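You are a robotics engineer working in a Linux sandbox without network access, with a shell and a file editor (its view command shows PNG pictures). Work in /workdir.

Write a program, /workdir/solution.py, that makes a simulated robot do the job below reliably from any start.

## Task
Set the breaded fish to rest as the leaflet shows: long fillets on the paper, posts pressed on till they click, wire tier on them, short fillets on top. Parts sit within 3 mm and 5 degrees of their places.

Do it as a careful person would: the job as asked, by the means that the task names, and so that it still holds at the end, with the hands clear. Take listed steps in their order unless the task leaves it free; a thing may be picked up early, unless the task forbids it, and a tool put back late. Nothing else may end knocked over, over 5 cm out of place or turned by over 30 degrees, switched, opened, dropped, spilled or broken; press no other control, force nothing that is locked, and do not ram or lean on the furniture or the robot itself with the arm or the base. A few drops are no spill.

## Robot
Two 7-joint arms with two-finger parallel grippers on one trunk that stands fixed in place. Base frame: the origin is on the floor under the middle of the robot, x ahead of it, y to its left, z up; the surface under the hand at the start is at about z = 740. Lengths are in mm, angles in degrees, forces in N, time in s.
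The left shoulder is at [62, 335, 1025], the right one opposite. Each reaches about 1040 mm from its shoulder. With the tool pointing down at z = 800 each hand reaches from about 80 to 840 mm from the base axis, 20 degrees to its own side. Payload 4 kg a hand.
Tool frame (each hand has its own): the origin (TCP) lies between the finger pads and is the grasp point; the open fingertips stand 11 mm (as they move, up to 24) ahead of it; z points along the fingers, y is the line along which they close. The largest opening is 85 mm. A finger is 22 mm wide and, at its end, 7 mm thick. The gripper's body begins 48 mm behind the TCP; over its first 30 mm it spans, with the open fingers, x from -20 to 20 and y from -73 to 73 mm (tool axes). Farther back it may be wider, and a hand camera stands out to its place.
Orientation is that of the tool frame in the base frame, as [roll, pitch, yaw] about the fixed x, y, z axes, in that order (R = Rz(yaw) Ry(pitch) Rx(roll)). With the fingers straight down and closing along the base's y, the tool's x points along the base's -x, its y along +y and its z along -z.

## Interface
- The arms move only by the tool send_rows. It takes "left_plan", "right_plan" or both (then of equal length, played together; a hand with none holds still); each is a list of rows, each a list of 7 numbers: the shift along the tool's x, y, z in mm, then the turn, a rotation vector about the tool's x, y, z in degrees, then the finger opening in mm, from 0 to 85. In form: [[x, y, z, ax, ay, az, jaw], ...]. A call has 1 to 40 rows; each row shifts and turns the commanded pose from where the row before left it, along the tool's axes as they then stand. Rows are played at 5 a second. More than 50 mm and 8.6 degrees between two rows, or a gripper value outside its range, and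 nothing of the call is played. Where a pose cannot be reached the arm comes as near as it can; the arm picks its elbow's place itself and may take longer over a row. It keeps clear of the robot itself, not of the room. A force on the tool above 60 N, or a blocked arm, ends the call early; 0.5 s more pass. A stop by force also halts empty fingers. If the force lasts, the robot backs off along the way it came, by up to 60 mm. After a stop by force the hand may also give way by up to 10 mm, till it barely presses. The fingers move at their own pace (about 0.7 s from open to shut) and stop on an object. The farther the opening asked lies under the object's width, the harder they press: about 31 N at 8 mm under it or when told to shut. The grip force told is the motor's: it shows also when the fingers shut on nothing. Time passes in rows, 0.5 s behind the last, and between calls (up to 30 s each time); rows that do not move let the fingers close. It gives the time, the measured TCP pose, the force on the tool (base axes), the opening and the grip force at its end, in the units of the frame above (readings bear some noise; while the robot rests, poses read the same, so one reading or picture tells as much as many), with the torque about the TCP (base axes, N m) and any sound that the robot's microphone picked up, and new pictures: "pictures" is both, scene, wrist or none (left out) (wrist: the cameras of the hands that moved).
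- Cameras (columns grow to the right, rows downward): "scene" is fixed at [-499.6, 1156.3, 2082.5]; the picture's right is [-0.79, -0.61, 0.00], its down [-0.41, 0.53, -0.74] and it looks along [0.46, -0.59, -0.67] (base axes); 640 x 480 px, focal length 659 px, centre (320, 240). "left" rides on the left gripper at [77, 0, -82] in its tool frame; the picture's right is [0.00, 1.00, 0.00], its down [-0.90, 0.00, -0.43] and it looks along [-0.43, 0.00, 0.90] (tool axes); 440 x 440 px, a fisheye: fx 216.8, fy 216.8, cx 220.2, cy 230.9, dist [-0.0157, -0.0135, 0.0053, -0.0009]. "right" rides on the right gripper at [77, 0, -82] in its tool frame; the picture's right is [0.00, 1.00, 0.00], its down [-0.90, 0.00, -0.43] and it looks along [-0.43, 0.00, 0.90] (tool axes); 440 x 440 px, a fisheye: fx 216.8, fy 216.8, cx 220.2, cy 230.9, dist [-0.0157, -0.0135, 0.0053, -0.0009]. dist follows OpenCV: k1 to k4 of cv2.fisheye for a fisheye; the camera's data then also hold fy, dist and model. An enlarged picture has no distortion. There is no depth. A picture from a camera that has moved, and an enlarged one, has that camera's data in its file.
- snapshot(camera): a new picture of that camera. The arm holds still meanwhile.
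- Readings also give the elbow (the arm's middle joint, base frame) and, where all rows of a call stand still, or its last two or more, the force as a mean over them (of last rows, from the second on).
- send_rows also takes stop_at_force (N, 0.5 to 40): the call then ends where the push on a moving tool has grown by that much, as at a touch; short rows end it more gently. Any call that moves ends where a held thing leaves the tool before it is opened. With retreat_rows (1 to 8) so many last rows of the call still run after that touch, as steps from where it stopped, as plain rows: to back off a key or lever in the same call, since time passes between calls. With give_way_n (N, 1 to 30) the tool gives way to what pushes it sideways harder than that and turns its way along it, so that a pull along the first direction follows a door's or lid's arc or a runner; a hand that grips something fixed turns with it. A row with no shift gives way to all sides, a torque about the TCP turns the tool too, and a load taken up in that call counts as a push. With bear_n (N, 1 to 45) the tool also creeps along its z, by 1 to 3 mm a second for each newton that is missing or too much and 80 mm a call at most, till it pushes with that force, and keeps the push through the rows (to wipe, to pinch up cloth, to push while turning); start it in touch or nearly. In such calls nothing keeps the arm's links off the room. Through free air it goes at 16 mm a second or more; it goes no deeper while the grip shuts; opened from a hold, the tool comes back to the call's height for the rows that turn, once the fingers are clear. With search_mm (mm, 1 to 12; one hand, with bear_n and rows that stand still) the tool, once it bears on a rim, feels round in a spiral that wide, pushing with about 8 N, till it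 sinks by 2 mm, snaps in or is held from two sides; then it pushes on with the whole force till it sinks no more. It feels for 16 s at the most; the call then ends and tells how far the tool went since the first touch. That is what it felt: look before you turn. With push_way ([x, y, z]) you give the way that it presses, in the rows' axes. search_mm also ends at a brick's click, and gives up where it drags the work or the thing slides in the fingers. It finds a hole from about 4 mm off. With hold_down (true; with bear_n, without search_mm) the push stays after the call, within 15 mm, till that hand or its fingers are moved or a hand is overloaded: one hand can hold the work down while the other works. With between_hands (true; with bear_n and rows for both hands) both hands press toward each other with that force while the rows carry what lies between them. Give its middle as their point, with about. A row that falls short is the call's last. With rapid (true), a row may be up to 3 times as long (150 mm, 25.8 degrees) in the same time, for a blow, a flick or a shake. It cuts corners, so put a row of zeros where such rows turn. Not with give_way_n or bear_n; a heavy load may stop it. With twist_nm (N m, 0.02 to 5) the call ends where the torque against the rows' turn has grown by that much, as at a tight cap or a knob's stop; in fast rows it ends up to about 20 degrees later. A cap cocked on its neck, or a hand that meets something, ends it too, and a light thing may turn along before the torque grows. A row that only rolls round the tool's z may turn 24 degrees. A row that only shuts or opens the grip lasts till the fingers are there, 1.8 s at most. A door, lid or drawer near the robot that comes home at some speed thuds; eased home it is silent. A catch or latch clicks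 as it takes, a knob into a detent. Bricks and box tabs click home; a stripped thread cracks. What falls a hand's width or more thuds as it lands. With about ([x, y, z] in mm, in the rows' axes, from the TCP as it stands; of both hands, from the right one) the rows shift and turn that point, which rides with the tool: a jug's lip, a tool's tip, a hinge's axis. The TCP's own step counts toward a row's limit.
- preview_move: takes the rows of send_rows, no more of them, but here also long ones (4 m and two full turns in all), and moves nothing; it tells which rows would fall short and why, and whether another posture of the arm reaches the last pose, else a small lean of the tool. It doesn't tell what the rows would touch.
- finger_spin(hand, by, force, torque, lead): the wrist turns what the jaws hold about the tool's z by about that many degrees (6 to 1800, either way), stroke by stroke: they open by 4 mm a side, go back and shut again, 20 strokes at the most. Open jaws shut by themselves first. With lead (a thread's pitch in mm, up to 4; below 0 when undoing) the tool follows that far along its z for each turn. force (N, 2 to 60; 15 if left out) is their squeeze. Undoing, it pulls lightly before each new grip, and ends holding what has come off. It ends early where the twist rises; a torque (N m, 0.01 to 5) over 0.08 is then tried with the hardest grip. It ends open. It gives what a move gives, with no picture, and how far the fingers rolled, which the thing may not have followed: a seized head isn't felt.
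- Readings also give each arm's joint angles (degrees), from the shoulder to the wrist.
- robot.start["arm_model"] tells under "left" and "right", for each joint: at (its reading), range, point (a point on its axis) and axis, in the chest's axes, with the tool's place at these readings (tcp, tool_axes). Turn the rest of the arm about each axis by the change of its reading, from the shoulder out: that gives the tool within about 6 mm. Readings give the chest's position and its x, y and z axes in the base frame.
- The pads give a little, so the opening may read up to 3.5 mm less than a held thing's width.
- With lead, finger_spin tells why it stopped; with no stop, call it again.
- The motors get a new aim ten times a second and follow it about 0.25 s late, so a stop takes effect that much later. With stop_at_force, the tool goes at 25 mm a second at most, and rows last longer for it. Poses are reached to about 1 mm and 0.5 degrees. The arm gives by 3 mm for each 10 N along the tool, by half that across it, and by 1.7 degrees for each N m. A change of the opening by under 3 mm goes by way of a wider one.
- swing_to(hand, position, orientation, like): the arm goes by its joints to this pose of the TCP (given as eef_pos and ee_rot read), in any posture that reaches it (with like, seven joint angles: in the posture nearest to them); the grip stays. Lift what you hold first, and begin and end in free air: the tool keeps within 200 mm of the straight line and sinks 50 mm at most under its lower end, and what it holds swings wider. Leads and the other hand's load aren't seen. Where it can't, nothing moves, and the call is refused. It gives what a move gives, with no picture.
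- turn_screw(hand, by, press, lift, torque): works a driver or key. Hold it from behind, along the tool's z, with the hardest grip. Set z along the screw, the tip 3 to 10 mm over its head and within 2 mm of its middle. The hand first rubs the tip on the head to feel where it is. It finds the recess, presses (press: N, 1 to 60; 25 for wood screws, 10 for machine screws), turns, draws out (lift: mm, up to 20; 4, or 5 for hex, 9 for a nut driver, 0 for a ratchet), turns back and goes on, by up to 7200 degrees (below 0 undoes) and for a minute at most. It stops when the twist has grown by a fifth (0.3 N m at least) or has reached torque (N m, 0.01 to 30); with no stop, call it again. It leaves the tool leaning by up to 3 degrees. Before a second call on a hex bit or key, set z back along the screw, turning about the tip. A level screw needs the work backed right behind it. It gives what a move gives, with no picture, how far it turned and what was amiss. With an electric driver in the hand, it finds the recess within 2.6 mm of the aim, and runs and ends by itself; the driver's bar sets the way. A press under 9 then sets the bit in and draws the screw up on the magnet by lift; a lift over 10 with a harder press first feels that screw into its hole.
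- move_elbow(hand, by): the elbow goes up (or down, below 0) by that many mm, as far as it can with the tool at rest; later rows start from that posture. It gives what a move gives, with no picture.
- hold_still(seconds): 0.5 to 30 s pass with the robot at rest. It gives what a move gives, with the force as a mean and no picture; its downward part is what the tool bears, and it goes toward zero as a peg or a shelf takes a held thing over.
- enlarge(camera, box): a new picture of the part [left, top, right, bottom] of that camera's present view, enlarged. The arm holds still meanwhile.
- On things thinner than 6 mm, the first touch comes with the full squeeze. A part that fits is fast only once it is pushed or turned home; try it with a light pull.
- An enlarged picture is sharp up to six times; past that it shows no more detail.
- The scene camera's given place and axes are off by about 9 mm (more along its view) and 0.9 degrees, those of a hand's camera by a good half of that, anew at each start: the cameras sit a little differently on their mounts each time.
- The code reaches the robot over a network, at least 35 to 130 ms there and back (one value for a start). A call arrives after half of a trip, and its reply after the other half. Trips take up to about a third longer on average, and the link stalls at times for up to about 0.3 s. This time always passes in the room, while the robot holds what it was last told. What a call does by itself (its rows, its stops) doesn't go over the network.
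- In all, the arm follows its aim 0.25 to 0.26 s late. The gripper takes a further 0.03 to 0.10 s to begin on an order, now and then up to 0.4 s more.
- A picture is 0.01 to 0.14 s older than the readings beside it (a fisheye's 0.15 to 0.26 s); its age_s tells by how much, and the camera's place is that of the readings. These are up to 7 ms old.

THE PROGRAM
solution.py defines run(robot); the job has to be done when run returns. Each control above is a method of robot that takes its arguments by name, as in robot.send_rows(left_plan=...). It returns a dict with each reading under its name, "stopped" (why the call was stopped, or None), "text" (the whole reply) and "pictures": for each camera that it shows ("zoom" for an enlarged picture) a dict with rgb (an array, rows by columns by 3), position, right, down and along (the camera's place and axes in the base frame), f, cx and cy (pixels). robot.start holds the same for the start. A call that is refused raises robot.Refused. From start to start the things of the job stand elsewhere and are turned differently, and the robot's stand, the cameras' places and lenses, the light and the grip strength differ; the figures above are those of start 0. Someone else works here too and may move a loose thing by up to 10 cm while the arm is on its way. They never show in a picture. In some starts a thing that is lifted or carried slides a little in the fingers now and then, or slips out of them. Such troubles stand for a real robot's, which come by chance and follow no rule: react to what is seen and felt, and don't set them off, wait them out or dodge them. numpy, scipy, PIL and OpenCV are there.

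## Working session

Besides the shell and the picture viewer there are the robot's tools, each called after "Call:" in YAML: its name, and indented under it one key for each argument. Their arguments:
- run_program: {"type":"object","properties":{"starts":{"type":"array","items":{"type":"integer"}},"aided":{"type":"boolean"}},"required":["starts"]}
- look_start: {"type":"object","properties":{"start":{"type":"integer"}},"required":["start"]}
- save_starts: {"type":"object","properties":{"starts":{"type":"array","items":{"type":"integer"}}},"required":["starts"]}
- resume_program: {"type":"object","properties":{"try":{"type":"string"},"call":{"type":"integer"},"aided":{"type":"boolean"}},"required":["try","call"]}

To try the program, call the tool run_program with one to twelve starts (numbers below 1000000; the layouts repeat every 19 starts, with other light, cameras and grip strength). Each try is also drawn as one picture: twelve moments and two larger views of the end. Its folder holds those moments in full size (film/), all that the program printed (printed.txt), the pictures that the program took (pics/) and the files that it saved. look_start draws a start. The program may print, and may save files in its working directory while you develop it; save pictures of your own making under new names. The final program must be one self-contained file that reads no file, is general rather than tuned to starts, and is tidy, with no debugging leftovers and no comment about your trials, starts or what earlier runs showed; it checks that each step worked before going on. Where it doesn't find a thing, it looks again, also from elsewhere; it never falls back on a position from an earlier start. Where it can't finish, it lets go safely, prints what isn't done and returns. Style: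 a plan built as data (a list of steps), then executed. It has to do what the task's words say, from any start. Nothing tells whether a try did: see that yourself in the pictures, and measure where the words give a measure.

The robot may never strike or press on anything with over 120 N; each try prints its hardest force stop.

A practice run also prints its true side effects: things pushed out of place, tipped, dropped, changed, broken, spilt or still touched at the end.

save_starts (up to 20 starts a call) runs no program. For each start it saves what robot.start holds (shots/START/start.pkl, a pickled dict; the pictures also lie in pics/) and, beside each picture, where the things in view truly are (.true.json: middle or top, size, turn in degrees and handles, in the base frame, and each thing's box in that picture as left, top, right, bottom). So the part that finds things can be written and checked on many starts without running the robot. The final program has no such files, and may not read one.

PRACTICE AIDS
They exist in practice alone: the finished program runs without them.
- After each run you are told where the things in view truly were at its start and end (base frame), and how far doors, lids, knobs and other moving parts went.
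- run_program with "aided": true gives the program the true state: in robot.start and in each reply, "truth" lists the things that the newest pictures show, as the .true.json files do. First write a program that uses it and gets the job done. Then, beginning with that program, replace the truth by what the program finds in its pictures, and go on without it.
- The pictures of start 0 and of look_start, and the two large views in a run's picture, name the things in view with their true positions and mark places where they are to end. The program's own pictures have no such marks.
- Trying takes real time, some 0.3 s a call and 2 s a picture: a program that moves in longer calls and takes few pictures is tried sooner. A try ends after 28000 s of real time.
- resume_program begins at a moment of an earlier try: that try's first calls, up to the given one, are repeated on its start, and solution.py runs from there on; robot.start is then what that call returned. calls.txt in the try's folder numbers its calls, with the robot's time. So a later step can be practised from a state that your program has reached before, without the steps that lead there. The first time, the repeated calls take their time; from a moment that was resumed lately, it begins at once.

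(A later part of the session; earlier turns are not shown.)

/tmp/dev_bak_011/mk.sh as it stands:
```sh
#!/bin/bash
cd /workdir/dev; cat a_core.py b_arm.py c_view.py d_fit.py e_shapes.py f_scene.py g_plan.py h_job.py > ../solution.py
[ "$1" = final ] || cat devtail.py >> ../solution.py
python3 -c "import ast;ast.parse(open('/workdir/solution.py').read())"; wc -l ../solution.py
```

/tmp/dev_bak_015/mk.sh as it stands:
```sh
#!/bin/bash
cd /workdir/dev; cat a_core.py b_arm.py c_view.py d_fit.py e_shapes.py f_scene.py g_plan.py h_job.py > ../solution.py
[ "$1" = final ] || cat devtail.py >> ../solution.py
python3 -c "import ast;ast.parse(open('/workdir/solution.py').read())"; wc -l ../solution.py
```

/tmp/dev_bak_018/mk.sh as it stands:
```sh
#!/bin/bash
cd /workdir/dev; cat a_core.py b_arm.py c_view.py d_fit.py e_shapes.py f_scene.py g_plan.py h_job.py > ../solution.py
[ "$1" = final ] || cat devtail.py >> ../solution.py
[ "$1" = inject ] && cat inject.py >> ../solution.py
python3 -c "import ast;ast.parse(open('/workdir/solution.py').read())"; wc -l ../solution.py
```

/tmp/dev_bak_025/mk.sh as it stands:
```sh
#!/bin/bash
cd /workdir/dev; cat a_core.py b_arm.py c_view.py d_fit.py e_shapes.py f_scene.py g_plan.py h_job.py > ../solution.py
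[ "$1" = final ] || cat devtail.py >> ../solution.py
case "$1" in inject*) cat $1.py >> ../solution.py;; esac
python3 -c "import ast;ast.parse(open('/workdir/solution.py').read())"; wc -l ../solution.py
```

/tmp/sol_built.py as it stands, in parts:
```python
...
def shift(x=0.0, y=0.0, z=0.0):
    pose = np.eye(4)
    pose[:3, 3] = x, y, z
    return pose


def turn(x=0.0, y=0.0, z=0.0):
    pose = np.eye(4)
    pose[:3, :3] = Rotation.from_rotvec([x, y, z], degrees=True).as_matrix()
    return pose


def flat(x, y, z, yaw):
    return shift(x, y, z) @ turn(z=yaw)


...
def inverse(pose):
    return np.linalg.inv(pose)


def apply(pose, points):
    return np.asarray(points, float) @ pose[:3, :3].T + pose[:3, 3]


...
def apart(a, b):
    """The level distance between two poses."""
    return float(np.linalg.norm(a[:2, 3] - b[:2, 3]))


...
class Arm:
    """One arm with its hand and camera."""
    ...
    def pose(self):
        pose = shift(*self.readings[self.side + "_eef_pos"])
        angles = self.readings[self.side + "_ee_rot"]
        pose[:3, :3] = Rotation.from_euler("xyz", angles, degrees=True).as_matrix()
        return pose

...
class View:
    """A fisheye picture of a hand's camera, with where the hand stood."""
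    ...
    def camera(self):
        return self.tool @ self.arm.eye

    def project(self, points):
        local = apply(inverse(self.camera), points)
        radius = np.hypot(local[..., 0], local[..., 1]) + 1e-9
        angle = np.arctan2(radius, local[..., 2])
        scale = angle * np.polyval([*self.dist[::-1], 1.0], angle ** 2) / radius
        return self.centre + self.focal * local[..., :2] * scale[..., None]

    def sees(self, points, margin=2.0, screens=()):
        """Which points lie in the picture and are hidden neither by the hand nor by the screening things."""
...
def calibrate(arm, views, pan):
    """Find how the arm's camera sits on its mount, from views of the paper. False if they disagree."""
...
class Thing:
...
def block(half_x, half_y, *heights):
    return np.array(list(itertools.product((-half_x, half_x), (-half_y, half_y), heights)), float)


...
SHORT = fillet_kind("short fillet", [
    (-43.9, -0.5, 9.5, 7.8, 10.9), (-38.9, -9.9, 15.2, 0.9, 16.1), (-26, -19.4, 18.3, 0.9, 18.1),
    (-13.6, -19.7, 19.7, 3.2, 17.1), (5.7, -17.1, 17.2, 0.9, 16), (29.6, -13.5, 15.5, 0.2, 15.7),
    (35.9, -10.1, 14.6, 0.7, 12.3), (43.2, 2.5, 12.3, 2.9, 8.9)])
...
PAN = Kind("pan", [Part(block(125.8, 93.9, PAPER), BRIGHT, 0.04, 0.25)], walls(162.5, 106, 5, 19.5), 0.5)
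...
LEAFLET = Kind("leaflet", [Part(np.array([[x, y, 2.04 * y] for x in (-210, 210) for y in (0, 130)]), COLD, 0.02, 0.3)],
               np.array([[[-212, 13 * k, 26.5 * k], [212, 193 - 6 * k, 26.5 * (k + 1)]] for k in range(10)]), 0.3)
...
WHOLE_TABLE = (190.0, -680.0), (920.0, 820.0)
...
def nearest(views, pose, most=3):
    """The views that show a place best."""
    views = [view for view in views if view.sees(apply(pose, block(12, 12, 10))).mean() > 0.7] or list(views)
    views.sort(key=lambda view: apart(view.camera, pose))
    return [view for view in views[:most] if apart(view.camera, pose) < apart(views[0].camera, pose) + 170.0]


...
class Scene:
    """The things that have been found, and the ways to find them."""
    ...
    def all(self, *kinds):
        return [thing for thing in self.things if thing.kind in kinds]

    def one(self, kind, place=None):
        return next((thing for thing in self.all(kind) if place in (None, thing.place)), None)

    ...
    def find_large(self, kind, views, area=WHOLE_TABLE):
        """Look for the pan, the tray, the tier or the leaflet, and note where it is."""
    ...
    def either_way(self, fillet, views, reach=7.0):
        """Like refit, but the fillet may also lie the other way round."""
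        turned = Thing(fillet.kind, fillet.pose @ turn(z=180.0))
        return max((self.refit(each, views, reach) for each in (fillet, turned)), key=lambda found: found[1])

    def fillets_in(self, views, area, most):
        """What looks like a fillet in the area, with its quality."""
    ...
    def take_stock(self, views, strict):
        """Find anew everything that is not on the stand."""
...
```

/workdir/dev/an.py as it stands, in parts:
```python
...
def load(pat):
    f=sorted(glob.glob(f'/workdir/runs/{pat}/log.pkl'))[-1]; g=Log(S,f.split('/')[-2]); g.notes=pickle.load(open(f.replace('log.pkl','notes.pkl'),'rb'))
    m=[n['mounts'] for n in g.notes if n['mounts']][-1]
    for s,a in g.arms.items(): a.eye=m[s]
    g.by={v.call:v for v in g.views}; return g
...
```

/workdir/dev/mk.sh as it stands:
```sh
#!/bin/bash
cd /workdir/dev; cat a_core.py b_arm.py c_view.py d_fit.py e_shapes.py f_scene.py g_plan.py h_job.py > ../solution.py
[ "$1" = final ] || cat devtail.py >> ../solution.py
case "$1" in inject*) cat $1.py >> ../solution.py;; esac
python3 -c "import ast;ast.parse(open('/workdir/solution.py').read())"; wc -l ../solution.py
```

View /workdir/my/a.png

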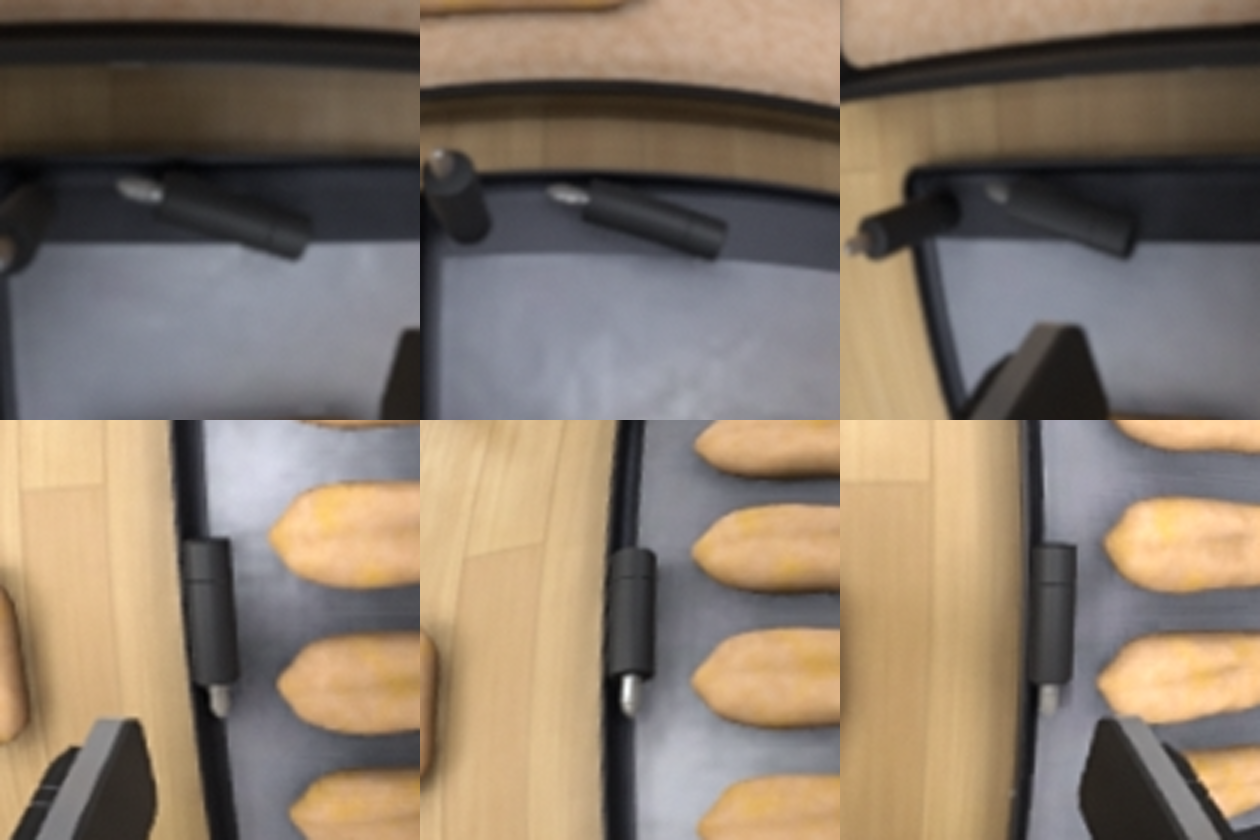

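```bash
cd /workdir/dev; ./mk.sh final; cp ../solution.py solution_027.py; grep -c "development only" ../solution.py; awk 'length>120' ../solution.py
```

```text
1833 ../solution.py
0
```

Call:
run_program:
  starts: [291,292,293,294,295,296,297,298,299,300,301,302]

```text
start 291: the program ran to its end; ended at 895 s after 511 calls; force stops 0; side effects: none; picture: runs/027_start291/film.png
truly, at the start (base frame, mm): lined resting pan middle [515.0, 155.0, 750.0], turned -90.0 degrees; upper wire tier middle [544.0, 594.0, 769.0], turned -110.0 degrees; long breaded fillet middle [626.0, -107.0, 762.0], turned -143.0 degrees; long breaded fillet middle [408.0, -379.0, 750.0], turned 83.0 degrees; long breaded fillet middle [576.0, -234.0, 762.0], turned -92.0 degrees; long breaded fillet middle [568.0, -302.0, 762.0], turned 93.0 degrees; short breaded fillet middle [429.0, -98.0, 762.0], turned -87.0 degrees; short breaded fillet middle [421.0, -166.0, 762.0], turned 88.0 degrees; short breaded fillet middle [429.0, -234.0, 762.0], turned -92.0 degrees; short breaded fillet middle [421.0, -302.0, 762.0], turned 93.0 degrees; rack post middle [689.0, 254.0, 776.0], turned 54.0 degrees; rack post middle [366.0, 205.0, 776.0], turned 46.0 degrees; rack post middle [702.0, 176.0, 776.0], turned 128.0 degrees; rack post middle [365.0, 388.0, 784.0], turned 97.0 degrees; black dredging tray middle [510.0, -200.0, 756.0], turned -90.0 degrees
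truly, at the end (base frame, mm): lined resting pan middle [515.0, 155.0, 750.0], turned -90.0 degrees; upper wire tier middle [516.0, 157.0, 824.0], turned -90.0 degrees; long breaded fillet middle [515.0, 185.0, 757.0], turned -90.0 degrees; long breaded fillet middle [516.0, 65.0, 757.0], turned -90.0 degrees; long breaded fillet middle [515.0, 244.0, 757.0], turned -90.0 degrees; long breaded fillet middle [516.0, 125.0, 757.0], turned -90.0 degrees; short breaded fillet middle [515.0, 246.0, 819.0], turned -90.0 degrees; short breaded fillet middle [515.0, 125.0, 819.0], turned -90.0 degrees; short breaded fillet middle [516.0, 66.0, 819.0], turned -90.0 degrees; short breaded fillet middle [516.0, 186.0, 819.0], turned -90.0 degrees; rack post middle [598.0, 295.0, 783.0], turned 55.0 degrees; rack post middle [432.0, 295.0, 783.0], turned 61.0 degrees; rack post middle [598.0, 15.0, 783.0], turned 113.0 degrees; rack post middle [432.0, 15.0, 783.0], turned 51.0 degrees; white drying board middle [517.0, 492.0, 750.0], turned -92.0 degrees; black dredging tray middle [510.0, -200.0, 756.0], turned -90.0 degrees
The fish is set to rest.

start 292: the program ran to its end; ended at 3482 s after 1727 calls; force stops 0; side effects: none; picture: runs/027_start292/film.png
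truly, at the start (base frame, mm): lined resting pan middle [599.0, 59.0, 750.0], turned -86.0 degrees; upper wire tier middle [558.0, 489.0, 769.0], turned -104.0 degrees; long breaded fillet middle [655.0, -249.0, 762.0], turned 66.0 degrees; long breaded fillet middle [487.0, -295.0, 762.0], turned -129.0 degrees; long breaded fillet middle [641.0, -495.0, 750.0], turned 99.0 degrees; long breaded fillet middle [652.0, -390.0, 762.0], turned 121.0 degrees; short breaded fillet middle [479.0, -198.0, 762.0], turned -87.0 degrees; short breaded fillet middle [402.0, -64.0, 750.0], turned -10.0 degrees; short breaded fillet middle [420.0, -474.0, 750.0], turned -83.0 degrees; short breaded fillet middle [471.0, -402.0, 762.0], turned 93.0 degrees; rack post middle [405.0, 150.0, 776.0], turned 57.0 degrees; rack post middle [403.0, 334.0, 784.0], turned -83.0 degrees; rack post middle [748.0, 221.0, 776.0], turned 173.0 degrees; rack post middle [745.0, 284.0, 776.0], turned -74.0 degrees; black dredging tray middle [560.0, -300.0, 756.0], turned -90.0 degrees; white drying board middle [534.0, 405.0, 750.0], turned -93.0 degrees
truly, at the end (base frame, mm): lined resting pan middle [599.0, 60.0, 750.0], turned -86.0 degrees; upper wire tier middle [599.0, 59.0, 824.0], turned -86.0 degrees; long breaded fillet middle [593.0, 149.0, 757.0], turned -86.0 degrees; long breaded fillet middle [597.0, 90.0, 757.0], turned -86.0 degrees; long breaded fillet middle [601.0, 30.0, 757.0], turned -86.0 degrees; long breaded fillet middle [606.0, -31.0, 757.0], turned -86.0 degrees; short breaded fillet middle [594.0, 149.0, 819.0], turned -86.0 degrees; short breaded fillet middle [402.0, -64.0, 750.0], turned -10.0 degrees; short breaded fillet middle [602.0, 29.0, 819.0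], turned -86.0 degrees; short breaded fillet middle [598.0, 88.0, 819.0], turned -86.0 degrees; rack post middle [506.0, 193.0, 783.0], turned 46.0 degrees; rack post middle [526.0, -86.0, 783.0], turned -124.0 degrees; rack post middle [672.0, 205.0, 783.0], turned 172.0 degrees; rack post middle [691.0, -74.0, 783.0], turned -84.0 degrees; white drying board middle [534.0, 405.0, 750.0], turned -93.0 degrees; black dredging tray middle [560.0, -300.0, 756.0], turned -90.0 degrees
lay long fillet 4 on the paper: the right arm was stopped: stopped in row 7 (right hand): the held thing left the tool; the commanded pose is now the measured one
Not in sight: short fillet
lay short fillet 3 on the tier: the right arm was stopped: stopped in row 1 (right hand): the held thing left the tool; the commanded pose is now the measured one
lay short fillet 3 on the tier: a short fillet is not where it was
Not in sight: short fillet
lay short fillet 4 on the tier: no short fillet is in sight
lay short fillet 4 on the tier: a short fillet is not where it was
Not in sight: short fillet
lay short fillet 4 on the tier: no short fillet is in sight
Not in sight: short fillet
lay short fillet 4 on the tier: no short fillet is in sight
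Not in sight: short fillet
lay short fillet 4 on the tier: no short fillet is in sight
lay short fillet 4 on the tier: a short fillet is not where it was
Not in sight: short fillet
lay short fillet 4 on the tier: no short fillet is in sight
Not in sight: short fillet
lay short fillet 4 on the tier: no short fillet is in sight
Not in sight: short fillet
lay short fillet 4 on the tier: no short fillet is in sight
lay short fillet 4 on the tier: a short fillet is not where it was
Not in sight: short fillet
lay short fillet 4 on the tier: no short fillet is in sight
Not in sight: short fillet
lay short fillet 4 on the tier: no short fillet is in sight
Not done: lay short fillet 4 on the tier, and the 2 steps after it.

start 293: the program ran to its end; ended at 931 s after 507 calls; force stops 0; side effects: none; picture: runs/027_start293/film.png
truly, at the start (base frame, mm): lined resting pan middle [642.0, 151.0, 750.0], turned -88.0 degrees; upper wire tier middle [562.0, 615.0, 769.0], turned -178.0 degrees; long breaded fillet middle [676.0, -98.0, 762.0], turned -87.0 degrees; long breaded fillet middle [648.0, -175.0, 762.0], turned 87.0 degrees; long breaded fillet middle [641.0, -290.0, 762.0], turned -86.0 degrees; long breaded fillet middle [682.0, -396.0, 750.0], turned 116.0 degrees; short breaded fillet middle [419.0, -60.0, 750.0], turned 3.0 degrees; short breaded fillet middle [437.0, 127.0, 750.0], turned -171.0 degrees; short breaded fillet middle [512.0, -181.0, 762.0], turned -118.0 degrees; short breaded fillet middle [531.0, -396.0, 750.0], turned -145.0 degrees; rack post middle [426.0, 279.0, 776.0], turned 159.0 degrees; rack post middle [459.0, 216.0, 776.0], turned -101.0 degrees; rack post middle [725.0, 387.0, 784.0], turned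 -62.0 degrees; rack post middle [436.0, 322.0, 776.0], turned -170.0 degrees; black dredging tray middle [610.0, -200.0, 756.0], turned -90.0 degrees; white drying board middle [605.0, 490.0, 750.0], turned -90.0 degrees
truly, at the end (base frame, mm): lined resting pan middle [643.0, 151.0, 750.0], turned -88.0 degrees; upper wire tier middle [642.0, 151.0, 824.0], turned 92.0 degrees; long breaded fillet middle [640.0, 241.0, 757.0], turned -88.0 degrees; long breaded fillet middle [644.0, 121.0, 757.0], turned -88.0 degrees; long breaded fillet middle [642.0, 181.0, 757.0], turned -87.0 degrees; long breaded fillet middle [645.0, 61.0, 757.0], turned -88.0 degrees; short breaded fillet middle [646.0, 60.0, 819.0], turned -88.0 degrees; short breaded fillet middle [642.0, 181.0, 819.0], turned -88.0 degrees; short breaded fillet middle [640.0, 241.0, 819.0], turned -88.0 degrees; short breaded fillet middle [643.0, 121.0, 819.0], turned -88.0 degrees; rack post middle [730.0, 13.0, 783.0], turned 116.0 degrees; rack post middle [555.0, 288.0, 783.0], turned -84.0 degrees; rack post middle [721.0, 293.0, 783.0], turned -74.0 degrees; rack post middle [564.0, 8.0, 783.0], turned 162.0 degrees; white drying board middle [605.0, 490.0, 750.0], turned -90.0 degrees; black dredging tray middle [610.0, -200.0, 756.0], turned -90.0 degrees
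The fish is set to rest.

start 294: the program ran to its end; ended at 1079 s after 603 calls; force stops 0; side effects: none; picture: runs/027_start294/film.png
truly, at the start (base frame, mm): lined resting pan middle [591.0, 115.0, 750.0], turned -89.0 degrees; upper wire tier middle [513.0, 558.0, 769.0], turned -177.0 degrees; long breaded fillet middle [626.0, -148.0, 762.0], turned -87.0 degrees; long breaded fillet middle [618.0, -216.0, 762.0], turned 88.0 degrees; long breaded fillet middle [489.0, -449.0, 750.0], turned 86.0 degrees; long breaded fillet middle [618.0, -318.0, 762.0], turned -109.0 degrees; short breaded fillet middle [410.0, -45.0, 750.0], turned -159.0 degrees; short breaded fillet middle [433.0, -171.0, 762.0], turned -137.0 degrees; short breaded fillet middle [479.0, -284.0, 762.0], turned -92.0 degrees; short breaded fillet middle [471.0, -352.0, 762.0], turned 93.0 degrees; rack post middle [360.0, 303.0, 776.0], turned 154.0 degrees; rack post middle [742.0, 355.0, 776.0], turned -171.0 degrees; rack post middle [424.0, 159.0, 776.0], turned 110.0 degrees; rack post middle [482.0, 316.0, 784.0], turned 145.0 degrees; black dredging tray middle [560.0, -250.0, 756.0], turned -90.0 degrees; white drying board middle [555.0, 440.0, 750.0], turned -90.0 degrees
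truly, at the end (base frame, mm): lined resting pan middle [591.0, 115.0, 750.0], turned -89.0 degrees; upper wire tier middle [592.0, 116.0, 824.0], turned -89.0 degrees; long breaded fillet middle [591.0, 86.0, 757.0], turned -88.0 degrees; long breaded fillet middle [591.0, 145.0, 757.0], turned -88.0 degrees; long breaded fillet middle [594.0, 25.0, 757.0], turned -89.0 degrees; long breaded fillet middle [589.0, 205.0, 757.0], turned -89.0 degrees; short breaded fillet middle [590.0, 206.0, 819.0], turned -89.0 degrees; short breaded fillet middle [591.0, 146.0, 819.0], turned -89.0 degrees; short breaded fillet middle [593.0, 26.0, 819.0], turned -89.0 degrees; short breaded fillet middle [593.0, 85.0, 819.0], turned -89.0 degrees; rack post middle [511.0, -26.0, 783.0], turned 125.0 degrees; rack post middle [671.0, 257.0, 783.0], turned 175.0 degrees; rack post middle [677.0, -23.0, 783.0], turned 82.0 degrees; rack post middle [505.0, 254.0, 783.0], turned 131.0 degrees; white drying board middle [555.0, 440.0, 750.0], turned -90.0 degrees; black dredging tray middle [560.0, -250.0, 756.0], turned -90.0 degrees
lay short fillet 1 on the tier: a short fillet slipped out of the fingers
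The fish is set to rest.

start 295: the program ran to its end; ended at 980 s after 534 calls; force stops 0; side effects: none; picture: runs/027_start295/film.png
truly, at the start (base frame, mm): lined resting pan middle [635.0, -1.0, 750.0], turned -94.0 degrees; upper wire tier middle [759.0, 378.0, 769.0], turned 172.0 degrees; long breaded fillet middle [676.0, -248.0, 762.0], turned -87.0 degrees; long breaded fillet middle [668.0, -316.0, 762.0], turned 88.0 degrees; long breaded fillet middle [676.0, -384.0, 762.0], turned -92.0 degrees; long breaded fillet middle [668.0, -452.0, 762.0], turned 93.0 degrees; short breaded fillet middle [462.0, -149.0, 750.0], turned 172.0 degrees; short breaded fillet middle [495.0, -301.0, 762.0], turned -50.0 degrees; short breaded fillet middle [529.0, -384.0, 762.0], turned -92.0 degrees; short breaded fillet middle [565.0, -548.0, 750.0], turned -79.0 degrees; rack post middle [545.0, 313.0, 784.0], turned -142.0 degrees; rack post middle [446.0, 142.0, 776.0], turned 9.0 degrees; rack post middle [809.0, 9.0, 776.0], turned 45.0 degrees; rack post middle [662.0, 214.0, 784.0], turned 161.0 degrees; black dredging tray middle [610.0, -350.0, 756.0], turned -90.0 degrees
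truly, at the end (base frame, mm): lined resting pan middle [635.0, -1.0, 750.0], turned -93.0 degrees; upper wire tier middle [635.0, -2.0, 824.0], turned 87.0 degrees; long breaded fillet middle [637.0, 30.0, 757.0], turned -93.0 degrees; long breaded fillet middle [629.0, -92.0, 757.0], turned -94.0 degrees; long breaded fillet middle [634.0, -31.0, 757.0], turned -93.0 degrees; long breaded fillet middle [641.0, 89.0, 757.0], turned -93.0 degrees; short breaded fillet middle [630.0, -91.0, 819.0], turned -94.0 degrees; short breaded fillet middle [637.0, 29.0, 819.0], turned -93.0 degrees; short breaded fillet middle [634.0, -31.0, 819.0], turned -93.0 degrees; short breaded fillet middle [641.0, 88.0, 819.0], turned -93.0 degrees; rack post middle [544.0, -135.0, 783.0], turned 170.0 degrees; rack post middle [561.0, 144.0, 783.0], turned 6.0 degrees; rack post middle [710.0, -145.0, 783.0], turned 71.0 degrees; rack post middle [727.0, 134.0, 783.0], turned 157.0 degrees; black dredging tray middle [610.0, -350.0, 756.0], turned -90.0 degrees; white drying board middle [630.0, 343.0, 750.0], turned -88.0 degrees
The fish is set to rest.

start 296: the program ran to its end; ended at 862 s after 491 calls; force stops 0; side effects: none; picture: runs/027_start296/film.png
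truly, at the start (base frame, mm): lined resting pan middle [565.0, 5.0, 750.0], turned -90.0 degrees; upper wire tier middle [538.0, 418.0, 769.0], turned -177.0 degrees; long breaded fillet middle [626.0, -248.0, 762.0], turned -87.0 degrees; long breaded fillet middle [618.0, -316.0, 762.0], turned 88.0 degrees; long breaded fillet middle [626.0, -384.0, 762.0], turned -92.0 degrees; long breaded fillet middle [625.0, -467.0, 762.0], turned 92.0 degrees; short breaded fillet middle [452.0, -258.0, 762.0], turned 67.0 degrees; short breaded fillet middle [394.0, -128.0, 750.0], turned 36.0 degrees; short breaded fillet middle [443.0, -547.0, 750.0], turned 127.0 degrees; short breaded fillet middle [471.0, -452.0, 762.0], turned 93.0 degrees; rack post middle [401.0, 153.0, 776.0], turned 15.0 degrees; rack post middle [427.0, -22.0, 776.0], turned 79.0 degrees; rack post middle [741.0, 173.0, 776.0], turned 168.0 degrees; rack post middle [476.0, 292.0, 784.0], turned -152.0 degrees; black dredging tray middle [560.0, -350.0, 756.0], turned -90.0 degrees; white drying board middle [586.0, 353.0, 750.0], turned -88.0 degrees
truly, at the end (base frame, mm): lined resting pan middle [565.0, 5.0, 750.0], turned -90.0 degrees; upper wire tier middle [565.0, 5.0, 824.0], turned -90.0 degrees; long breaded fillet middle [565.0, -25.0, 757.0], turned -89.0 degrees; long breaded fillet middle [566.0, 95.0, 757.0], turned -90.0 degrees; long breaded fillet middle [565.0, 35.0, 757.0], turned -90.0 degrees; long breaded fillet middle [566.0, -84.0, 757.0], turned -90.0 degrees; short breaded fillet middle [565.0, 36.0, 819.0], turned -90.0 degrees; short breaded fillet middle [567.0, -85.0, 819.0], turned -90.0 degrees; short breaded fillet middle [564.0, -25.0, 819.0], turned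 -90.0 degrees; short breaded fillet middle [564.0, 94.0, 819.0], turned -90.0 degrees; rack post middle [482.0, 145.0, 783.0], turned 15.0 degrees; rack post middle [648.0, -135.0, 783.0], turned 64.0 degrees; rack post middle [648.0, 145.0, 783.0], turned 168.0 degrees; rack post middle [482.0, -135.0, 783.0], turned 163.0 degrees; black dredging tray middle [560.0, -350.0, 756.0], turned -90.0 degrees; white drying board middle [586.0, 353.0, 750.0], turned -88.0 degrees
The fish is set to rest.

start 297: the program ran to its end; ended at 895 s after 490 calls; force stops 0; side effects: none; picture: runs/027_start297/film.png
truly, at the start (base frame, mm): lined resting pan middle [468.0, 71.0, 750.0], turned -163.0 degrees; upper wire tier middle [463.0, 557.0, 769.0], turned 79.0 degrees; long breaded fillet middle [526.0, -148.0, 762.0], turned -87.0 degrees; long breaded fillet middle [518.0, -216.0, 762.0], turned 88.0 degrees; long breaded fillet middle [525.0, -361.0, 762.0], turned -93.0 degrees; long breaded fillet middle [501.0, -431.0, 750.0], turned -93.0 degrees; short breaded fillet middle [391.0, -122.0, 762.0], turned 96.0 degrees; short breaded fillet middle [371.0, -216.0, 762.0], turned 88.0 degrees; short breaded fillet middle [379.0, -284.0, 762.0], turned -92.0 degrees; short breaded fillet middle [349.0, -374.0, 762.0], turned -113.0 degrees; rack post middle [473.0, 319.0, 784.0], turned -144.0 degrees; rack post middle [376.0, 360.0, 784.0], turned 102.0 degrees; rack post middle [296.0, 252.0, 776.0], turned 74.0 degrees; rack post middle [652.0, 371.0, 776.0], turned -33.0 degrees; black dredging tray middle [460.0, -250.0, 756.0], turned -90.0 degrees; resting stand leaflet middle [787.0, 218.0, 873.0], turned -93.0 degrees
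truly, at the end (base frame, mm): lined resting pan middle [468.0, 71.0, 750.0], turned -163.0 degrees; upper wire tier middle [469.0, 73.0, 824.0], turned 17.0 degrees; long breaded fillet middle [497.0, 80.0, 757.0], turned -163.0 degrees; long breaded fillet middle [553.0, 98.0, 757.0], turned -163.0 degrees; long breaded fillet middle [439.0, 63.0, 757.0], turned -163.0 degrees; long breaded fillet middle [382.0, 46.0, 757.0], turned -163.0 degrees; short breaded fillet middle [382.0, 46.0, 819.0], turned -163.0 degrees; short breaded fillet middle [556.0, 98.0, 819.0], turned -163.0 degrees; short breaded fillet middle [498.0, 80.0, 819.0], turned -163.0 degrees; short breaded fillet middle [441.0, 64.0, 819.0], turned -164.0 degrees; rack post middle [626.0, 33.0, 783.0], turned -171.0 degrees; rack post middle [310.0, 109.0, 783.0], turned 60.0 degrees; rack post middle [359.0, -49.0, 783.0], turned 46.0 degrees; rack post middle [578.0, 191.0, 783.0], turned -46.0 degrees; white drying board middle [448.0, 452.0, 750.0], turned -88.0 degrees; black dredging tray middle [460.0, -250.0, 756.0], turned -90.0 degrees
The fish is set to rest.

start 298: the program ran to its end; ended at 856 s after 462 calls; force stops 0; side effects: none; picture: runs/027_start298/film.png
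truly, at the start (base frame, mm): lined resting pan middle [459.0, 139.0, 750.0], turned -180.0 degrees; upper wire tier middle [577.0, 554.0, 769.0], turned 146.0 degrees; long breaded fillet middle [576.0, -148.0, 762.0], turned -87.0 degrees; long breaded fillet middle [615.0, -36.0, 750.0], turned -100.0 degrees; long breaded fillet middle [576.0, -284.0, 762.0], turned -92.0 degrees; long breaded fillet middle [568.0, -352.0, 762.0], turned 93.0 degrees; short breaded fillet middle [429.0, -148.0, 762.0], turned -87.0 degrees; short breaded fillet middle [421.0, -216.0, 762.0], turned 88.0 degrees; short breaded fillet middle [429.0, -284.0, 762.0], turned -92.0 degrees; short breaded fillet middle [410.0, -359.0, 762.0], turned -125.0 degrees; rack post middle [535.0, 287.0, 776.0], turned -126.0 degrees; rack post middle [663.0, 225.0, 776.0], turned -175.0 degrees; rack post middle [377.0, 358.0, 784.0], turned 1.0 degrees; rack post middle [655.0, 286.0, 776.0], turned -53.0 degrees; black dredging tray middle [510.0, -250.0, 756.0], turned -90.0 degrees
truly, at the end (base frame, mm): lined resting pan middle [459.0, 140.0, 750.0], turned -180.0 degrees; upper wire tier middle [460.0, 140.0, 824.0], turned -180.0 degrees; long breaded fillet middle [429.0, 140.0, 757.0], turned -180.0 degrees; long breaded fillet middle [369.0, 139.0, 757.0], turned -180.0 degrees; long breaded fillet middle [550.0, 141.0, 757.0], turned -179.0 degrees; long breaded fillet middle [488.0, 139.0, 757.0], turned -180.0 degrees; short breaded fillet middle [549.0, 140.0, 819.0], turned -180.0 degrees; short breaded fillet middle [489.0, 140.0, 819.0], turned -180.0 degrees; short breaded fillet middle [429.0, 141.0, 819.0], turned -179.0 degrees; rack post middle [318.0, 222.0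, 783.0], turned -141.0 degrees; rack post middle [599.0, 57.0, 783.0], turned 169.0 degrees; rack post middle [319.0, 56.0, 783.0], turned -44.0 degrees; rack post middle [598.0, 223.0, 783.0], turned -53.0 degrees; white drying board middle [526.0, 459.0, 750.0], turned -89.0 degrees; black dredging tray middle [510.0, -250.0, 756.0], turned -90.0 degrees
The fish is set to rest.

start 299: the program ran to its end; ended at 968 s after 565 calls; force stops 0; side effects: none; picture: runs/027_start299/film.png
truly, at the start (base frame, mm): lined resting pan middle [563.0, 126.0, 750.0], turned -180.0 degrees; upper wire tier middle [661.0, 478.0, 769.0], turned 174.0 degrees; long breaded fillet middle [661.0, -176.0, 762.0], turned 83.0 degrees; long breaded fillet middle [668.0, -266.0, 762.0], turned 88.0 degrees; long breaded fillet middle [667.0, -83.0, 750.0], turned -68.0 degrees; long breaded fillet middle [668.0, -402.0, 762.0], turned 93.0 degrees; short breaded fillet middle [529.0, -198.0, 762.0], turned -87.0 degrees; short breaded fillet middle [418.0, -387.0, 750.0], turned 4.0 degrees; short breaded fillet middle [526.0, -300.0, 762.0], turned 130.0 degrees; short breaded fillet middle [587.0, -489.0, 750.0], turned -123.0 degrees; rack post middle [651.0, 283.0, 784.0], turned -19.0 degrees; rack post middle [433.0, 267.0, 776.0], turned -143.0 degrees; rack post middle [760.0, -5.0, 776.0], turned 125.0 degrees; rack post middle [426.0, 348.0, 776.0], turned 23.0 degrees; black dredging tray middle [610.0, -300.0, 756.0], turned -90.0 degrees; white drying board middle [627.0, 399.0, 750.0], turned -89.0 degrees
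truly, at the end (base frame, mm): lined resting pan middle [563.0, 126.0, 750.0], turned -180.0 degrees; upper wire tier middle [563.0, 125.0, 824.0], turned -180.0 degrees; long breaded fillet middle [473.0, 124.0, 757.0], turned -180.0 degrees; long breaded fillet middle [533.0, 126.0, 757.0], turned -180.0 degrees; long breaded fillet middle [592.0, 126.0, 757.0], turned -179.0 degrees; long breaded fillet middle [652.0, 127.0, 757.0], turned -180.0 degrees; short breaded fillet middle [653.0, 124.0, 819.0], turned -180.0 degrees; short breaded fillet middle [473.0, 125.0, 819.0], turned 180.0 degrees; short breaded fillet middle [594.0, 126.0, 819.0], turned -180.0 degrees; short breaded fillet middle [534.0, 125.0, 819.0], turned 180.0 degrees; rack post middle [702.0, 209.0, 783.0], turned -18.0 degrees; rack post middle [423.0, 42.0, 783.0], turned -171.0 degrees; rack post middle [703.0, 43.0, 783.0], turned 125.0 degrees; rack post middle [422.0, 208.0, 783.0], turned 9.0 degrees; black dredging tray middle [610.0, -300.0, 756.0], turned -90.0 degrees; white drying board middle [627.0, 399.0, 750.0], turned -89.0 degrees
The fish is set to rest.

start 300: the program ran to its end; ended at 883 s after 514 calls; force stops 0; side effects: none; picture: runs/027_start300/film.png
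truly, at the start (base frame, mm): lined resting pan middle [594.0, 155.0, 750.0], turned -88.0 degrees; upper wire tier middle [621.0, 577.0, 769.0], turned 153.0 degrees; long breaded fillet middle [626.0, -98.0, 762.0], turned -87.0 degrees; long breaded fillet middle [641.0, -166.0, 762.0], turned -83.0 degrees; long breaded fillet middle [592.0, -399.0, 750.0], turned 91.0 degrees; long breaded fillet middle [638.0, -299.0, 762.0], turned -94.0 degrees; short breaded fillet middle [422.0, -104.0, 762.0], turned 5.0 degrees; short breaded fillet middle [392.0, 44.0, 750.0], turned 62.0 degrees; short breaded fillet middle [473.0, -216.0, 762.0], turned -61.0 degrees; short breaded fillet middle [449.0, -392.0, 750.0], turned 127.0 degrees; rack post middle [368.0, 417.0, 776.0], turned 121.0 degrees; rack post middle [739.0, 319.0, 776.0], turned 171.0 degrees; rack post middle [407.0, 273.0, 776.0], turned 94.0 degrees; rack post middle [380.0, 346.0, 776.0], turned -42.0 degrees; black dredging tray middle [560.0, -200.0, 756.0], turned -90.0 degrees
truly, at the end (base frame, mm): lined resting pan middle [594.0, 155.0, 750.0], turned -88.0 degrees; upper wire tier middle [595.0, 155.0, 824.0], turned 93.0 degrees; long breaded fillet middle [591.0, 245.0, 757.0], turned -87.0 degrees; long breaded fillet middle [595.0, 124.0, 757.0], turned -87.0 degrees; long breaded fillet middle [598.0, 65.0, 757.0], turned -87.0 degrees; long breaded fillet middle [593.0, 185.0, 757.0], turned -87.0 degrees; short breaded fillet middle [598.0, 66.0, 819.0], turned -88.0 degrees; short breaded fillet middle [594.0, 184.0, 819.0], turned -88.0 degrees; short breaded fillet middle [591.0, 245.0, 819.0], turned -88.0 degrees; short breaded fillet middle [595.0, 124.0, 819.0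], turned -88.0 degrees; rack post middle [517.0, 11.0, 783.0], turned 64.0 degrees; rack post middle [671.0, 298.0, 783.0], turned 174.0 degrees; rack post middle [505.0, 291.0, 783.0], turned 96.0 degrees; rack post middle [683.0, 18.0, 783.0], turned -70.0 degrees; white drying board middle [567.0, 504.0, 750.0], turned -93.0 degrees; black dredging tray middle [560.0, -199.0, 756.0], turned -90.0 degrees
The fish is set to rest.

start 301: the program ran to its end; ended at 821 s after 466 calls; force stops 0; side effects: none; picture: runs/027_start301/film.png
truly, at the start (base frame, mm): lined resting pan middle [457.0, 100.0, 750.0], turned -179.0 degrees; upper wire tier middle [543.0, 565.0, 769.0], turned -12.0 degrees; long breaded fillet middle [534.0, -99.0, 762.0], turned -88.0 degrees; long breaded fillet middle [526.0, -167.0, 762.0], turned 87.0 degrees; long breaded fillet middle [533.0, -235.0, 762.0], turned -93.0 degrees; long breaded fillet middle [524.0, -303.0, 762.0], turned 92.0 degrees; short breaded fillet middle [399.0, -72.0, 762.0], turned -94.0 degrees; short breaded fillet middle [372.0, -141.0, 762.0], turned -87.0 degrees; short breaded fillet middle [386.0, -233.0, 762.0], turned -93.0 degrees; short breaded fillet middle [377.0, -301.0, 762.0], turned 92.0 degrees; rack post middle [521.0, 253.0, 776.0], turned -76.0 degrees; rack post middle [551.0, 298.0, 776.0], turned -104.0 degrees; rack post middle [469.0, 251.0, 776.0], turned -157.0 degrees; rack post middle [646.0, 244.0, 776.0], turned -5.0 degrees; black dredging tray middle [467.0, -200.0, 756.0], turned -91.0 degrees
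truly, at the end (base frame, mm): lined resting pan middle [457.0, 99.0, 750.0], turned -179.0 degrees; upper wire tier middle [458.0, 99.0, 824.0], turned 2.0 degrees; long breaded fillet middle [487.0, 101.0, 757.0], turned -179.0 degrees; long breaded fillet middle [427.0, 99.0, 757.0], turned -179.0 degrees; long breaded fillet middle [548.0, 102.0, 757.0], turned -178.0 degrees; long breaded fillet middle [368.0, 97.0, 757.0], turned -179.0 degrees; short breaded fillet middle [367.0, 97.0, 819.0], turned -179.0 degrees; short breaded fillet middle [488.0, 100.0, 819.0], turned -179.0 degrees; short breaded fillet middle [548.0, 102.0, 819.0], turned -178.0 degrees; short breaded fillet middle [428.0, 99.0, 819.0], turned -179.0 degrees; rack post middle [596.0, 186.0, 783.0], turned -75.0 degrees; rack post middle [316.0, 179.0, 783.0], turned -133.0 degrees; rack post middle [319.0, 13.0, 783.0], turned 159.0 degrees; rack post middle [599.0, 20.0, 783.0], turned -4.0 degrees; white drying board middle [454.0, 507.0, 750.0], turned -84.0 degrees; black dredging tray middle [467.0, -200.0, 756.0], turned -91.0 degrees
The fish is set to rest.

start 302: the program ran to its end; ended at 1153 s after 637 calls; force stops 0; side effects: none; picture: runs/027_start302/film.png
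truly, at the start (base frame, mm): lined resting pan middle [566.0, 53.0, 750.0], turned -92.0 degrees; upper wire tier middle [613.0, 484.0, 769.0], turned -30.0 degrees; long breaded fillet middle [645.0, -203.0, 762.0], turned -88.0 degrees; long breaded fillet middle [618.0, -266.0, 762.0], turned 88.0 degrees; long breaded fillet middle [626.0, -334.0, 762.0], turned -92.0 degrees; long breaded fillet middle [679.0, -480.0, 750.0], turned -93.0 degrees; short breaded fillet middle [479.0, -198.0, 762.0], turned -87.0 degrees; short breaded fillet middle [471.0, -266.0, 762.0], turned 88.0 degrees; short breaded fillet middle [369.0, -259.0, 750.0], turned -170.0 degrees; short breaded fillet middle [489.0, -419.0, 762.0], turned 109.0 degrees; rack post middle [383.0, 60.0, 776.0], turned -120.0 degrees; rack post middle [735.0, 223.0, 776.0], turned 13.0 degrees; rack post middle [722.0, -13.0, 776.0], turned -47.0 degrees; rack post middle [529.0, 227.0, 762.0], turned -20.0 degrees; black dredging tray middle [560.0, -300.0, 756.0], turned -90.0 degrees; resting stand leaflet middle [909.0, 65.0, 873.0], turned -96.0 degrees
truly, at the end (base frame, mm): lined resting pan middle [566.0, 53.0, 750.0], turned -92.0 degrees; upper wire tier middle [567.0, 53.0, 824.0], turned -92.0 degrees; long breaded fillet middle [564.0, 24.0, 757.0], turned -91.0 degrees; long breaded fillet middle [567.0, 83.0, 757.0], turned -92.0 degrees; long breaded fillet middle [567.0, 144.0, 757.0], turned -91.0 degrees; long breaded fillet middle [564.0, -37.0, 757.0], turned -91.0 degrees; short breaded fillet middle [569.0, 143.0, 819.0], turned -92.0 degrees; short breaded fillet middle [568.0, 83.0, 819.0], turned -92.0 degrees; short breaded fillet middle [564.0, -37.0, 819.0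], turned -91.0 degrees; short breaded fillet middle [565.0, 23.0, 819.0], turned -92.0 degrees; rack post middle [487.0, 195.0, 783.0], turned -124.0 degrees; rack post middle [479.0, -85.0, 783.0], turned -24.0 degrees; rack post middle [645.0, -89.0, 783.0], turned -48.0 degrees; rack post middle [653.0, 191.0, 783.0], turned 37.0 degrees; black dredging tray middle [560.0, -300.0, 756.0], turned -90.0 degrees; white drying board middle [564.0, 405.0, 750.0], turned -85.0 degrees
lay long fillet 1 on the paper: the right arm was stopped: stopped in row 7 (right hand): the held thing left the tool; the commanded pose is now the measured one
The fish is set to rest.
```

```bash
cd /workdir/dev; export OMP_NUM_THREADS=1 OPENBLAS_NUM_THREADS=1; ls ../runs/027_start292/pics | grep png | head -40 | tr '\n' ' '; cat ../runs/027_start292/pics/$(ls ../runs/027_start292/pics | grep 'right.json' | sed -n 3p); echo; cat ../runs/027_start292/pics/000_right.json; cat t_rob1.py t_rob2.py; ls /tmp/rob | wc -l
```

```text
000_left.png 000_right.png 000_scene.png 008_right.png 011_right.png 013_right.png 018_right.png 025_left.png 028_left.png 030_left.png 033_left.png 043_left.png 046_left.png 051_right.png 054_right.png 056_right.png 061_right.png 064_right.png 075_right.png 078_right.png 080_right.png 088_left.png 090_left.png 092_left.png 095_left.png 097_left.png 1004_left.png 1006_left.png 1009_right.png 1011_right.png 1013_right.png 1015_right.png 1017_right.png 1019_right.png 1021_right.png 1024_right.png 1026_right.png 1029_left.png 102_left.png 1031_left.png {"position": [633.2, -464.9, 1099.3], "right": [-0.0027, -1.0, 0.0021], "down": [-0.9829, 0.003, 0.184], "along": [-0.184, -0.0016, -0.9829], "f": 216.8, "cx": 220.2, "cy": 230.9, "fy": 216.8, "dist": [-0.0157, -0.0135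, 0.0053, -0.0009], "model": "fisheye", "age_s": 0.169}
{"position": [424.8, -376.0, 1089.0], "right": [-0.0007, 1.0, 0.0007], "down": [0.9022, 0.0004, 0.4313], "along": [0.4313, 0.0008, -0.9022], "f": 216.8, "cx": 220.2, "cy": 230.9, "fy": 216.8, "dist": [-0.0157, -0.0135, 0.0053, -0.0009], "model": "fisheye", "age_s": 0.198}from an import *
import os
os.makedirs('/tmp/rob',exist_ok=True)
for pat in sys.argv[1:]:
  for g in loads(pat):
    ns=[n for n in g.notes if n['name']=='take_stock']
    if not ns: continue
    n=ns[0]; first=[c for _,c in n['args'][0]]
    cal={m['args'][0]:[c for _,c in m['out']] for m in g.notes if m['name']=='views_round' and m['calls'][1]<=n['calls'][0] and not isinstance(m['out'],str)}
    pack=lambda c:{**g.by[c].__dict__,'arm':g.by[c].arm.side,'image':None,'truth':None}
    best=[m for m in ns if m['calls'][1]<n['calls'][1]+60][-1]
    pickle.dump(dict(eyes={s:a.eye for s,a in g.arms.items()},things=best['things'],first=[pack(c) for c in first],cal={s:[pack(c) for c in cs] for s,cs in cal.items()}),open(f'/tmp/rob/{g.name}.pkl','wb'))
from an import *
import types,os,zlib
def unpack_views(ds,arms):
    out=[]
    for d in ds:
        v=View.__new__(View); v.__dict__.update(d); v.arm=arms[d['arm']]; v.image=np.log(v.rgb.astype(np.float32)+12.0); out.append(v)
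    return out
def case(f,seed,gain):
    D=pickle.load(open(f,'rb')); rng=np.random.default_rng(zlib.crc32(f.encode())+seed)
    errs={s:gain*rng.normal(size=6)*[3.3,3.3,6.4,.31,.31,.31] for s in D['eyes']}
    arms={s:types.SimpleNamespace(side=s,eye=nudged(e,errs[s])) for s,e in D['eyes'].items()}
    return D,arms,errs,unpack_views(D['first'],arms),scene_of(D)
def off(kind,a,b): return min(stray(kind,a,b),stray(kind,a@turn(z=180),b))
if __name__=='__main__':
  part,seed,gain=int(sys.argv[1]),int(sys.argv[2]),float(sys.argv[3])
  for f in sorted(glob.glob('/tmp/rob/*.pkl'))[part::2]:
    D,arms,errs,views,true=case(f,seed,gain); sc=Scene(); s=os.path.basename(f)[:-4]; bad=False
    w=Scene.weigh; Q=[]
    def spy(self,thing,vs): r=w(self,thing,vs); Q.append((r[1],off(thing.kind,r[0],true.one(thing.kind).pose))); return r
    sc.weigh=types.MethodType(spy,sc)
    for kind in (PAN,LEAFLET) if gain else (PAN,TRAY,LEAFLET,TIER):
        Q.clear(); t0=time.time(); t=sc.find_large(kind,views); s+=f' {time.time()-t0:.0f}s'
        good=max([q for q,e in Q if e<45],default=-1); false=max([q for q,e in Q if e>=45],default=-1)
        s+=f' | {kind.name} {good:.2f}/{false:.2f} '+(f'{off(kind,t.pose,true.one(kind).pose):.0f}' if t else 'MISSED')+(' WRONG' if t and false>good else '')
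    pan=sc.one(PAN)
    for side in ('right','left') if pan and len(sys.argv)>4 else ():
        arm=arms[side]; earlier=[v for v in views if v.arm is arm and apart(v.camera,pan.pose)<350]
        ok=calibrate(arm,earlier+unpack_views(D['cal'][side],arms),pan); d,a=mismatch(arm.eye,D['eyes'][side])
        s+=f' | {side[0]} {np.linalg.norm(errs[side][:3]):.0f}>{d:.1f}'+('' if ok else ' DISAGREE')+(' BADCAL' if ok and d>1.5 else '')
    print(s)
37
```

```bash
cd /workdir/dev; export OMP_NUM_THREADS=1 OPENBLAS_NUM_THREADS=1; cat > pv.py <<'E'
"""views from the pics/ of a clean run (fingers taken as open), calibrated offline"""
from an import *
import json,os
def clean(run,upto=10**9):
    st=pickle.load(open('/workdir/shots/0/start.pkl','rb')); rb=types.SimpleNamespace(start=st)
    arms={s:types.SimpleNamespace(side=s,eye=Arm(rb,s,dict(st)).eye,width=85.) for s in ('right','left')}; views=[]
    for f in sorted(glob.glob(f'/workdir/runs/{run}/pics/*t.json'),key=lambda f:int(os.path.basename(f).split('_')[0])):
        n,side=os.path.basename(f)[:-5].split('_'); n=int(n)
        if n==0 or n>upto: continue
        p=json.load(open(f)); p['rgb']=cv2.imread(f[:-4]+'png')[...,::-1].copy(); a=arms[side]
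        cam=shift(*p['position'])@turn(*Rotation.from_matrix(np.stack([p['right'],p['down'],p['along']],1)).as_rotvec(degrees=True))
        a.pose=cam@inverse(a.eye); v=View(p,a); v.call=n; views.append(v)
    k=next(i for i in range(1,30) if views[i].arm.side=='right' and views[i-1].arm.side=='left')
    sc=Scene(); first=views[:k]; sc.find_large(PAN,first); sc.find_large(LEAFLET,first); pan=sc.one(PAN)
    for i,a in enumerate(arms.values()):
        assert calibrate(a,[v for v in first if v.arm is a and apart(v.camera,pan.pose)<350]+views[k+8*i:k+8*i+8],pan)
    return sc,first,views
def crop(v,p,r=60,s=3):
    u=v.project(np.array(p,float)).astype(int); im=np.pad(v.rgb,((r,r),(r,r),(0,0)))[u[1]:u[1]+2*r,u[0]:u[0]+2*r]
    im=cv2.resize(im,None,fx=s,fy=s,interpolation=cv2.INTER_CUBIC); cv2.putText(im,str(v.call),(5,22),0,.7,(0,0,255),2); return im
def sheet(ims,n=4,f='a'):
    while len(ims)%n: ims.append(ims[0]*0)
    cv2.imwrite(f'/workdir/my/{f}.png',np.vstack([np.hstack(ims[i:i+n]) for i in range(0,len(ims),n)])[...,::-1])
E
cat > /tmp/v.py <<'E'
import sys; sys.path.insert(0,'/workdir/dev')
from pv import *
sc,first,views=clean('027_start292',420)
sc.take_stock(first,True); print([(t.kind.name[:2],*t.pose[:2,3].round().tolist()) for t in sc.all(SHORT)])
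T=Thing(SHORT,flat(402,-64,740,-10))
print('first round: true pose q',sc.either_way(T,nearest(first,T.pose))[1],[v.call for v in nearest(first,T.pose)])
print([(round(q,2),*t.pose[:2,3].round().tolist(),t.kind.name[0]) for t,q in sc.fillets_in(first,WHOLE_TABLE,16) if apart(t.pose,T.pose)<40])
near=sorted([v for v in views if v.sees(apply(T.pose,block(12,12,10))).mean()>.7 and apart(v.camera,T.pose)<260],key=lambda v:v.call)
for v in near: print(v.call,v.arm.side,v.camera[:3,3].round(),round(sc.either_way(T,[v])[1],2),end=' | ')
sheet([crop(v,[402,-64,750],50) for v in (nearest(first,T.pose)+nearest(views,T.pose,5))[:8]])
E
timeout 400 python3 -u /tmp/v.py
```

```text
[('sh', 471.0, -402.0), ('sh', 480.0, -197.0), ('sh', 423.0, -470.0)]
first round: true pose q 0.42742296540751995 [43, 18, 33]
[(0.42, 403.0, -64.0, 's')]
18 right [ 330. -188. 1044.] 0.41 | 33 left [ 631.   37. 1096.] 0.32 | 43 left [ 327.   43. 1038.] 0.15 | 51 right [ 475. -131.  955.] 0.55 | 54 right [ 461.    1. 1058.] 0.46 | 56 right [ 612.   46. 1009.] 0.52 | 64 right [452. 145. 956.] 0.26 | 78 right [384.   1. 957.] 0.34 | 80 right [ 428.    6. 1048.] 0.39 | 97 left [604. -93. 952.] 0.35 | 102 left [ 590.   45. 1063.] 0.23 | 104 left [ 482.  164. 1051.] 0.34 | 107 left [374.  90. 950.] 0.31 | 131 right [ 343. -143. 1009.] 0.25 | 139 left [ 346.   21. 1009.] 0.13 | 141 left [ 506.   19. 1003.] 0.38 | 145 left [ 345.  180. 1007.] 0.41 | 320 right [526. -29. 973.] 0.42 | 343 right [ 329. -189. 1044.] 0.42 | 356 left [ 628.   37. 1095.] 0.31 | 365 left [ 328.   44. 1039.] 0.18 | 377 right [ 316. -275. 1011.] 0.31 | 379 right [ 464. -275. 1010.] 0.32 | 383 right [ 317. -120. 1011.] 0.58 | 385 right [ 466. -119. 1011.] 0.35 | 387 right [ 614. -114. 1010.] 0.35 | 391 right [ 465.   44. 1012.] 0.24 | 393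 right [ 616.   44. 1011.] 0.35 | 419 right [523. -25. 989.] 0.44 | 
```

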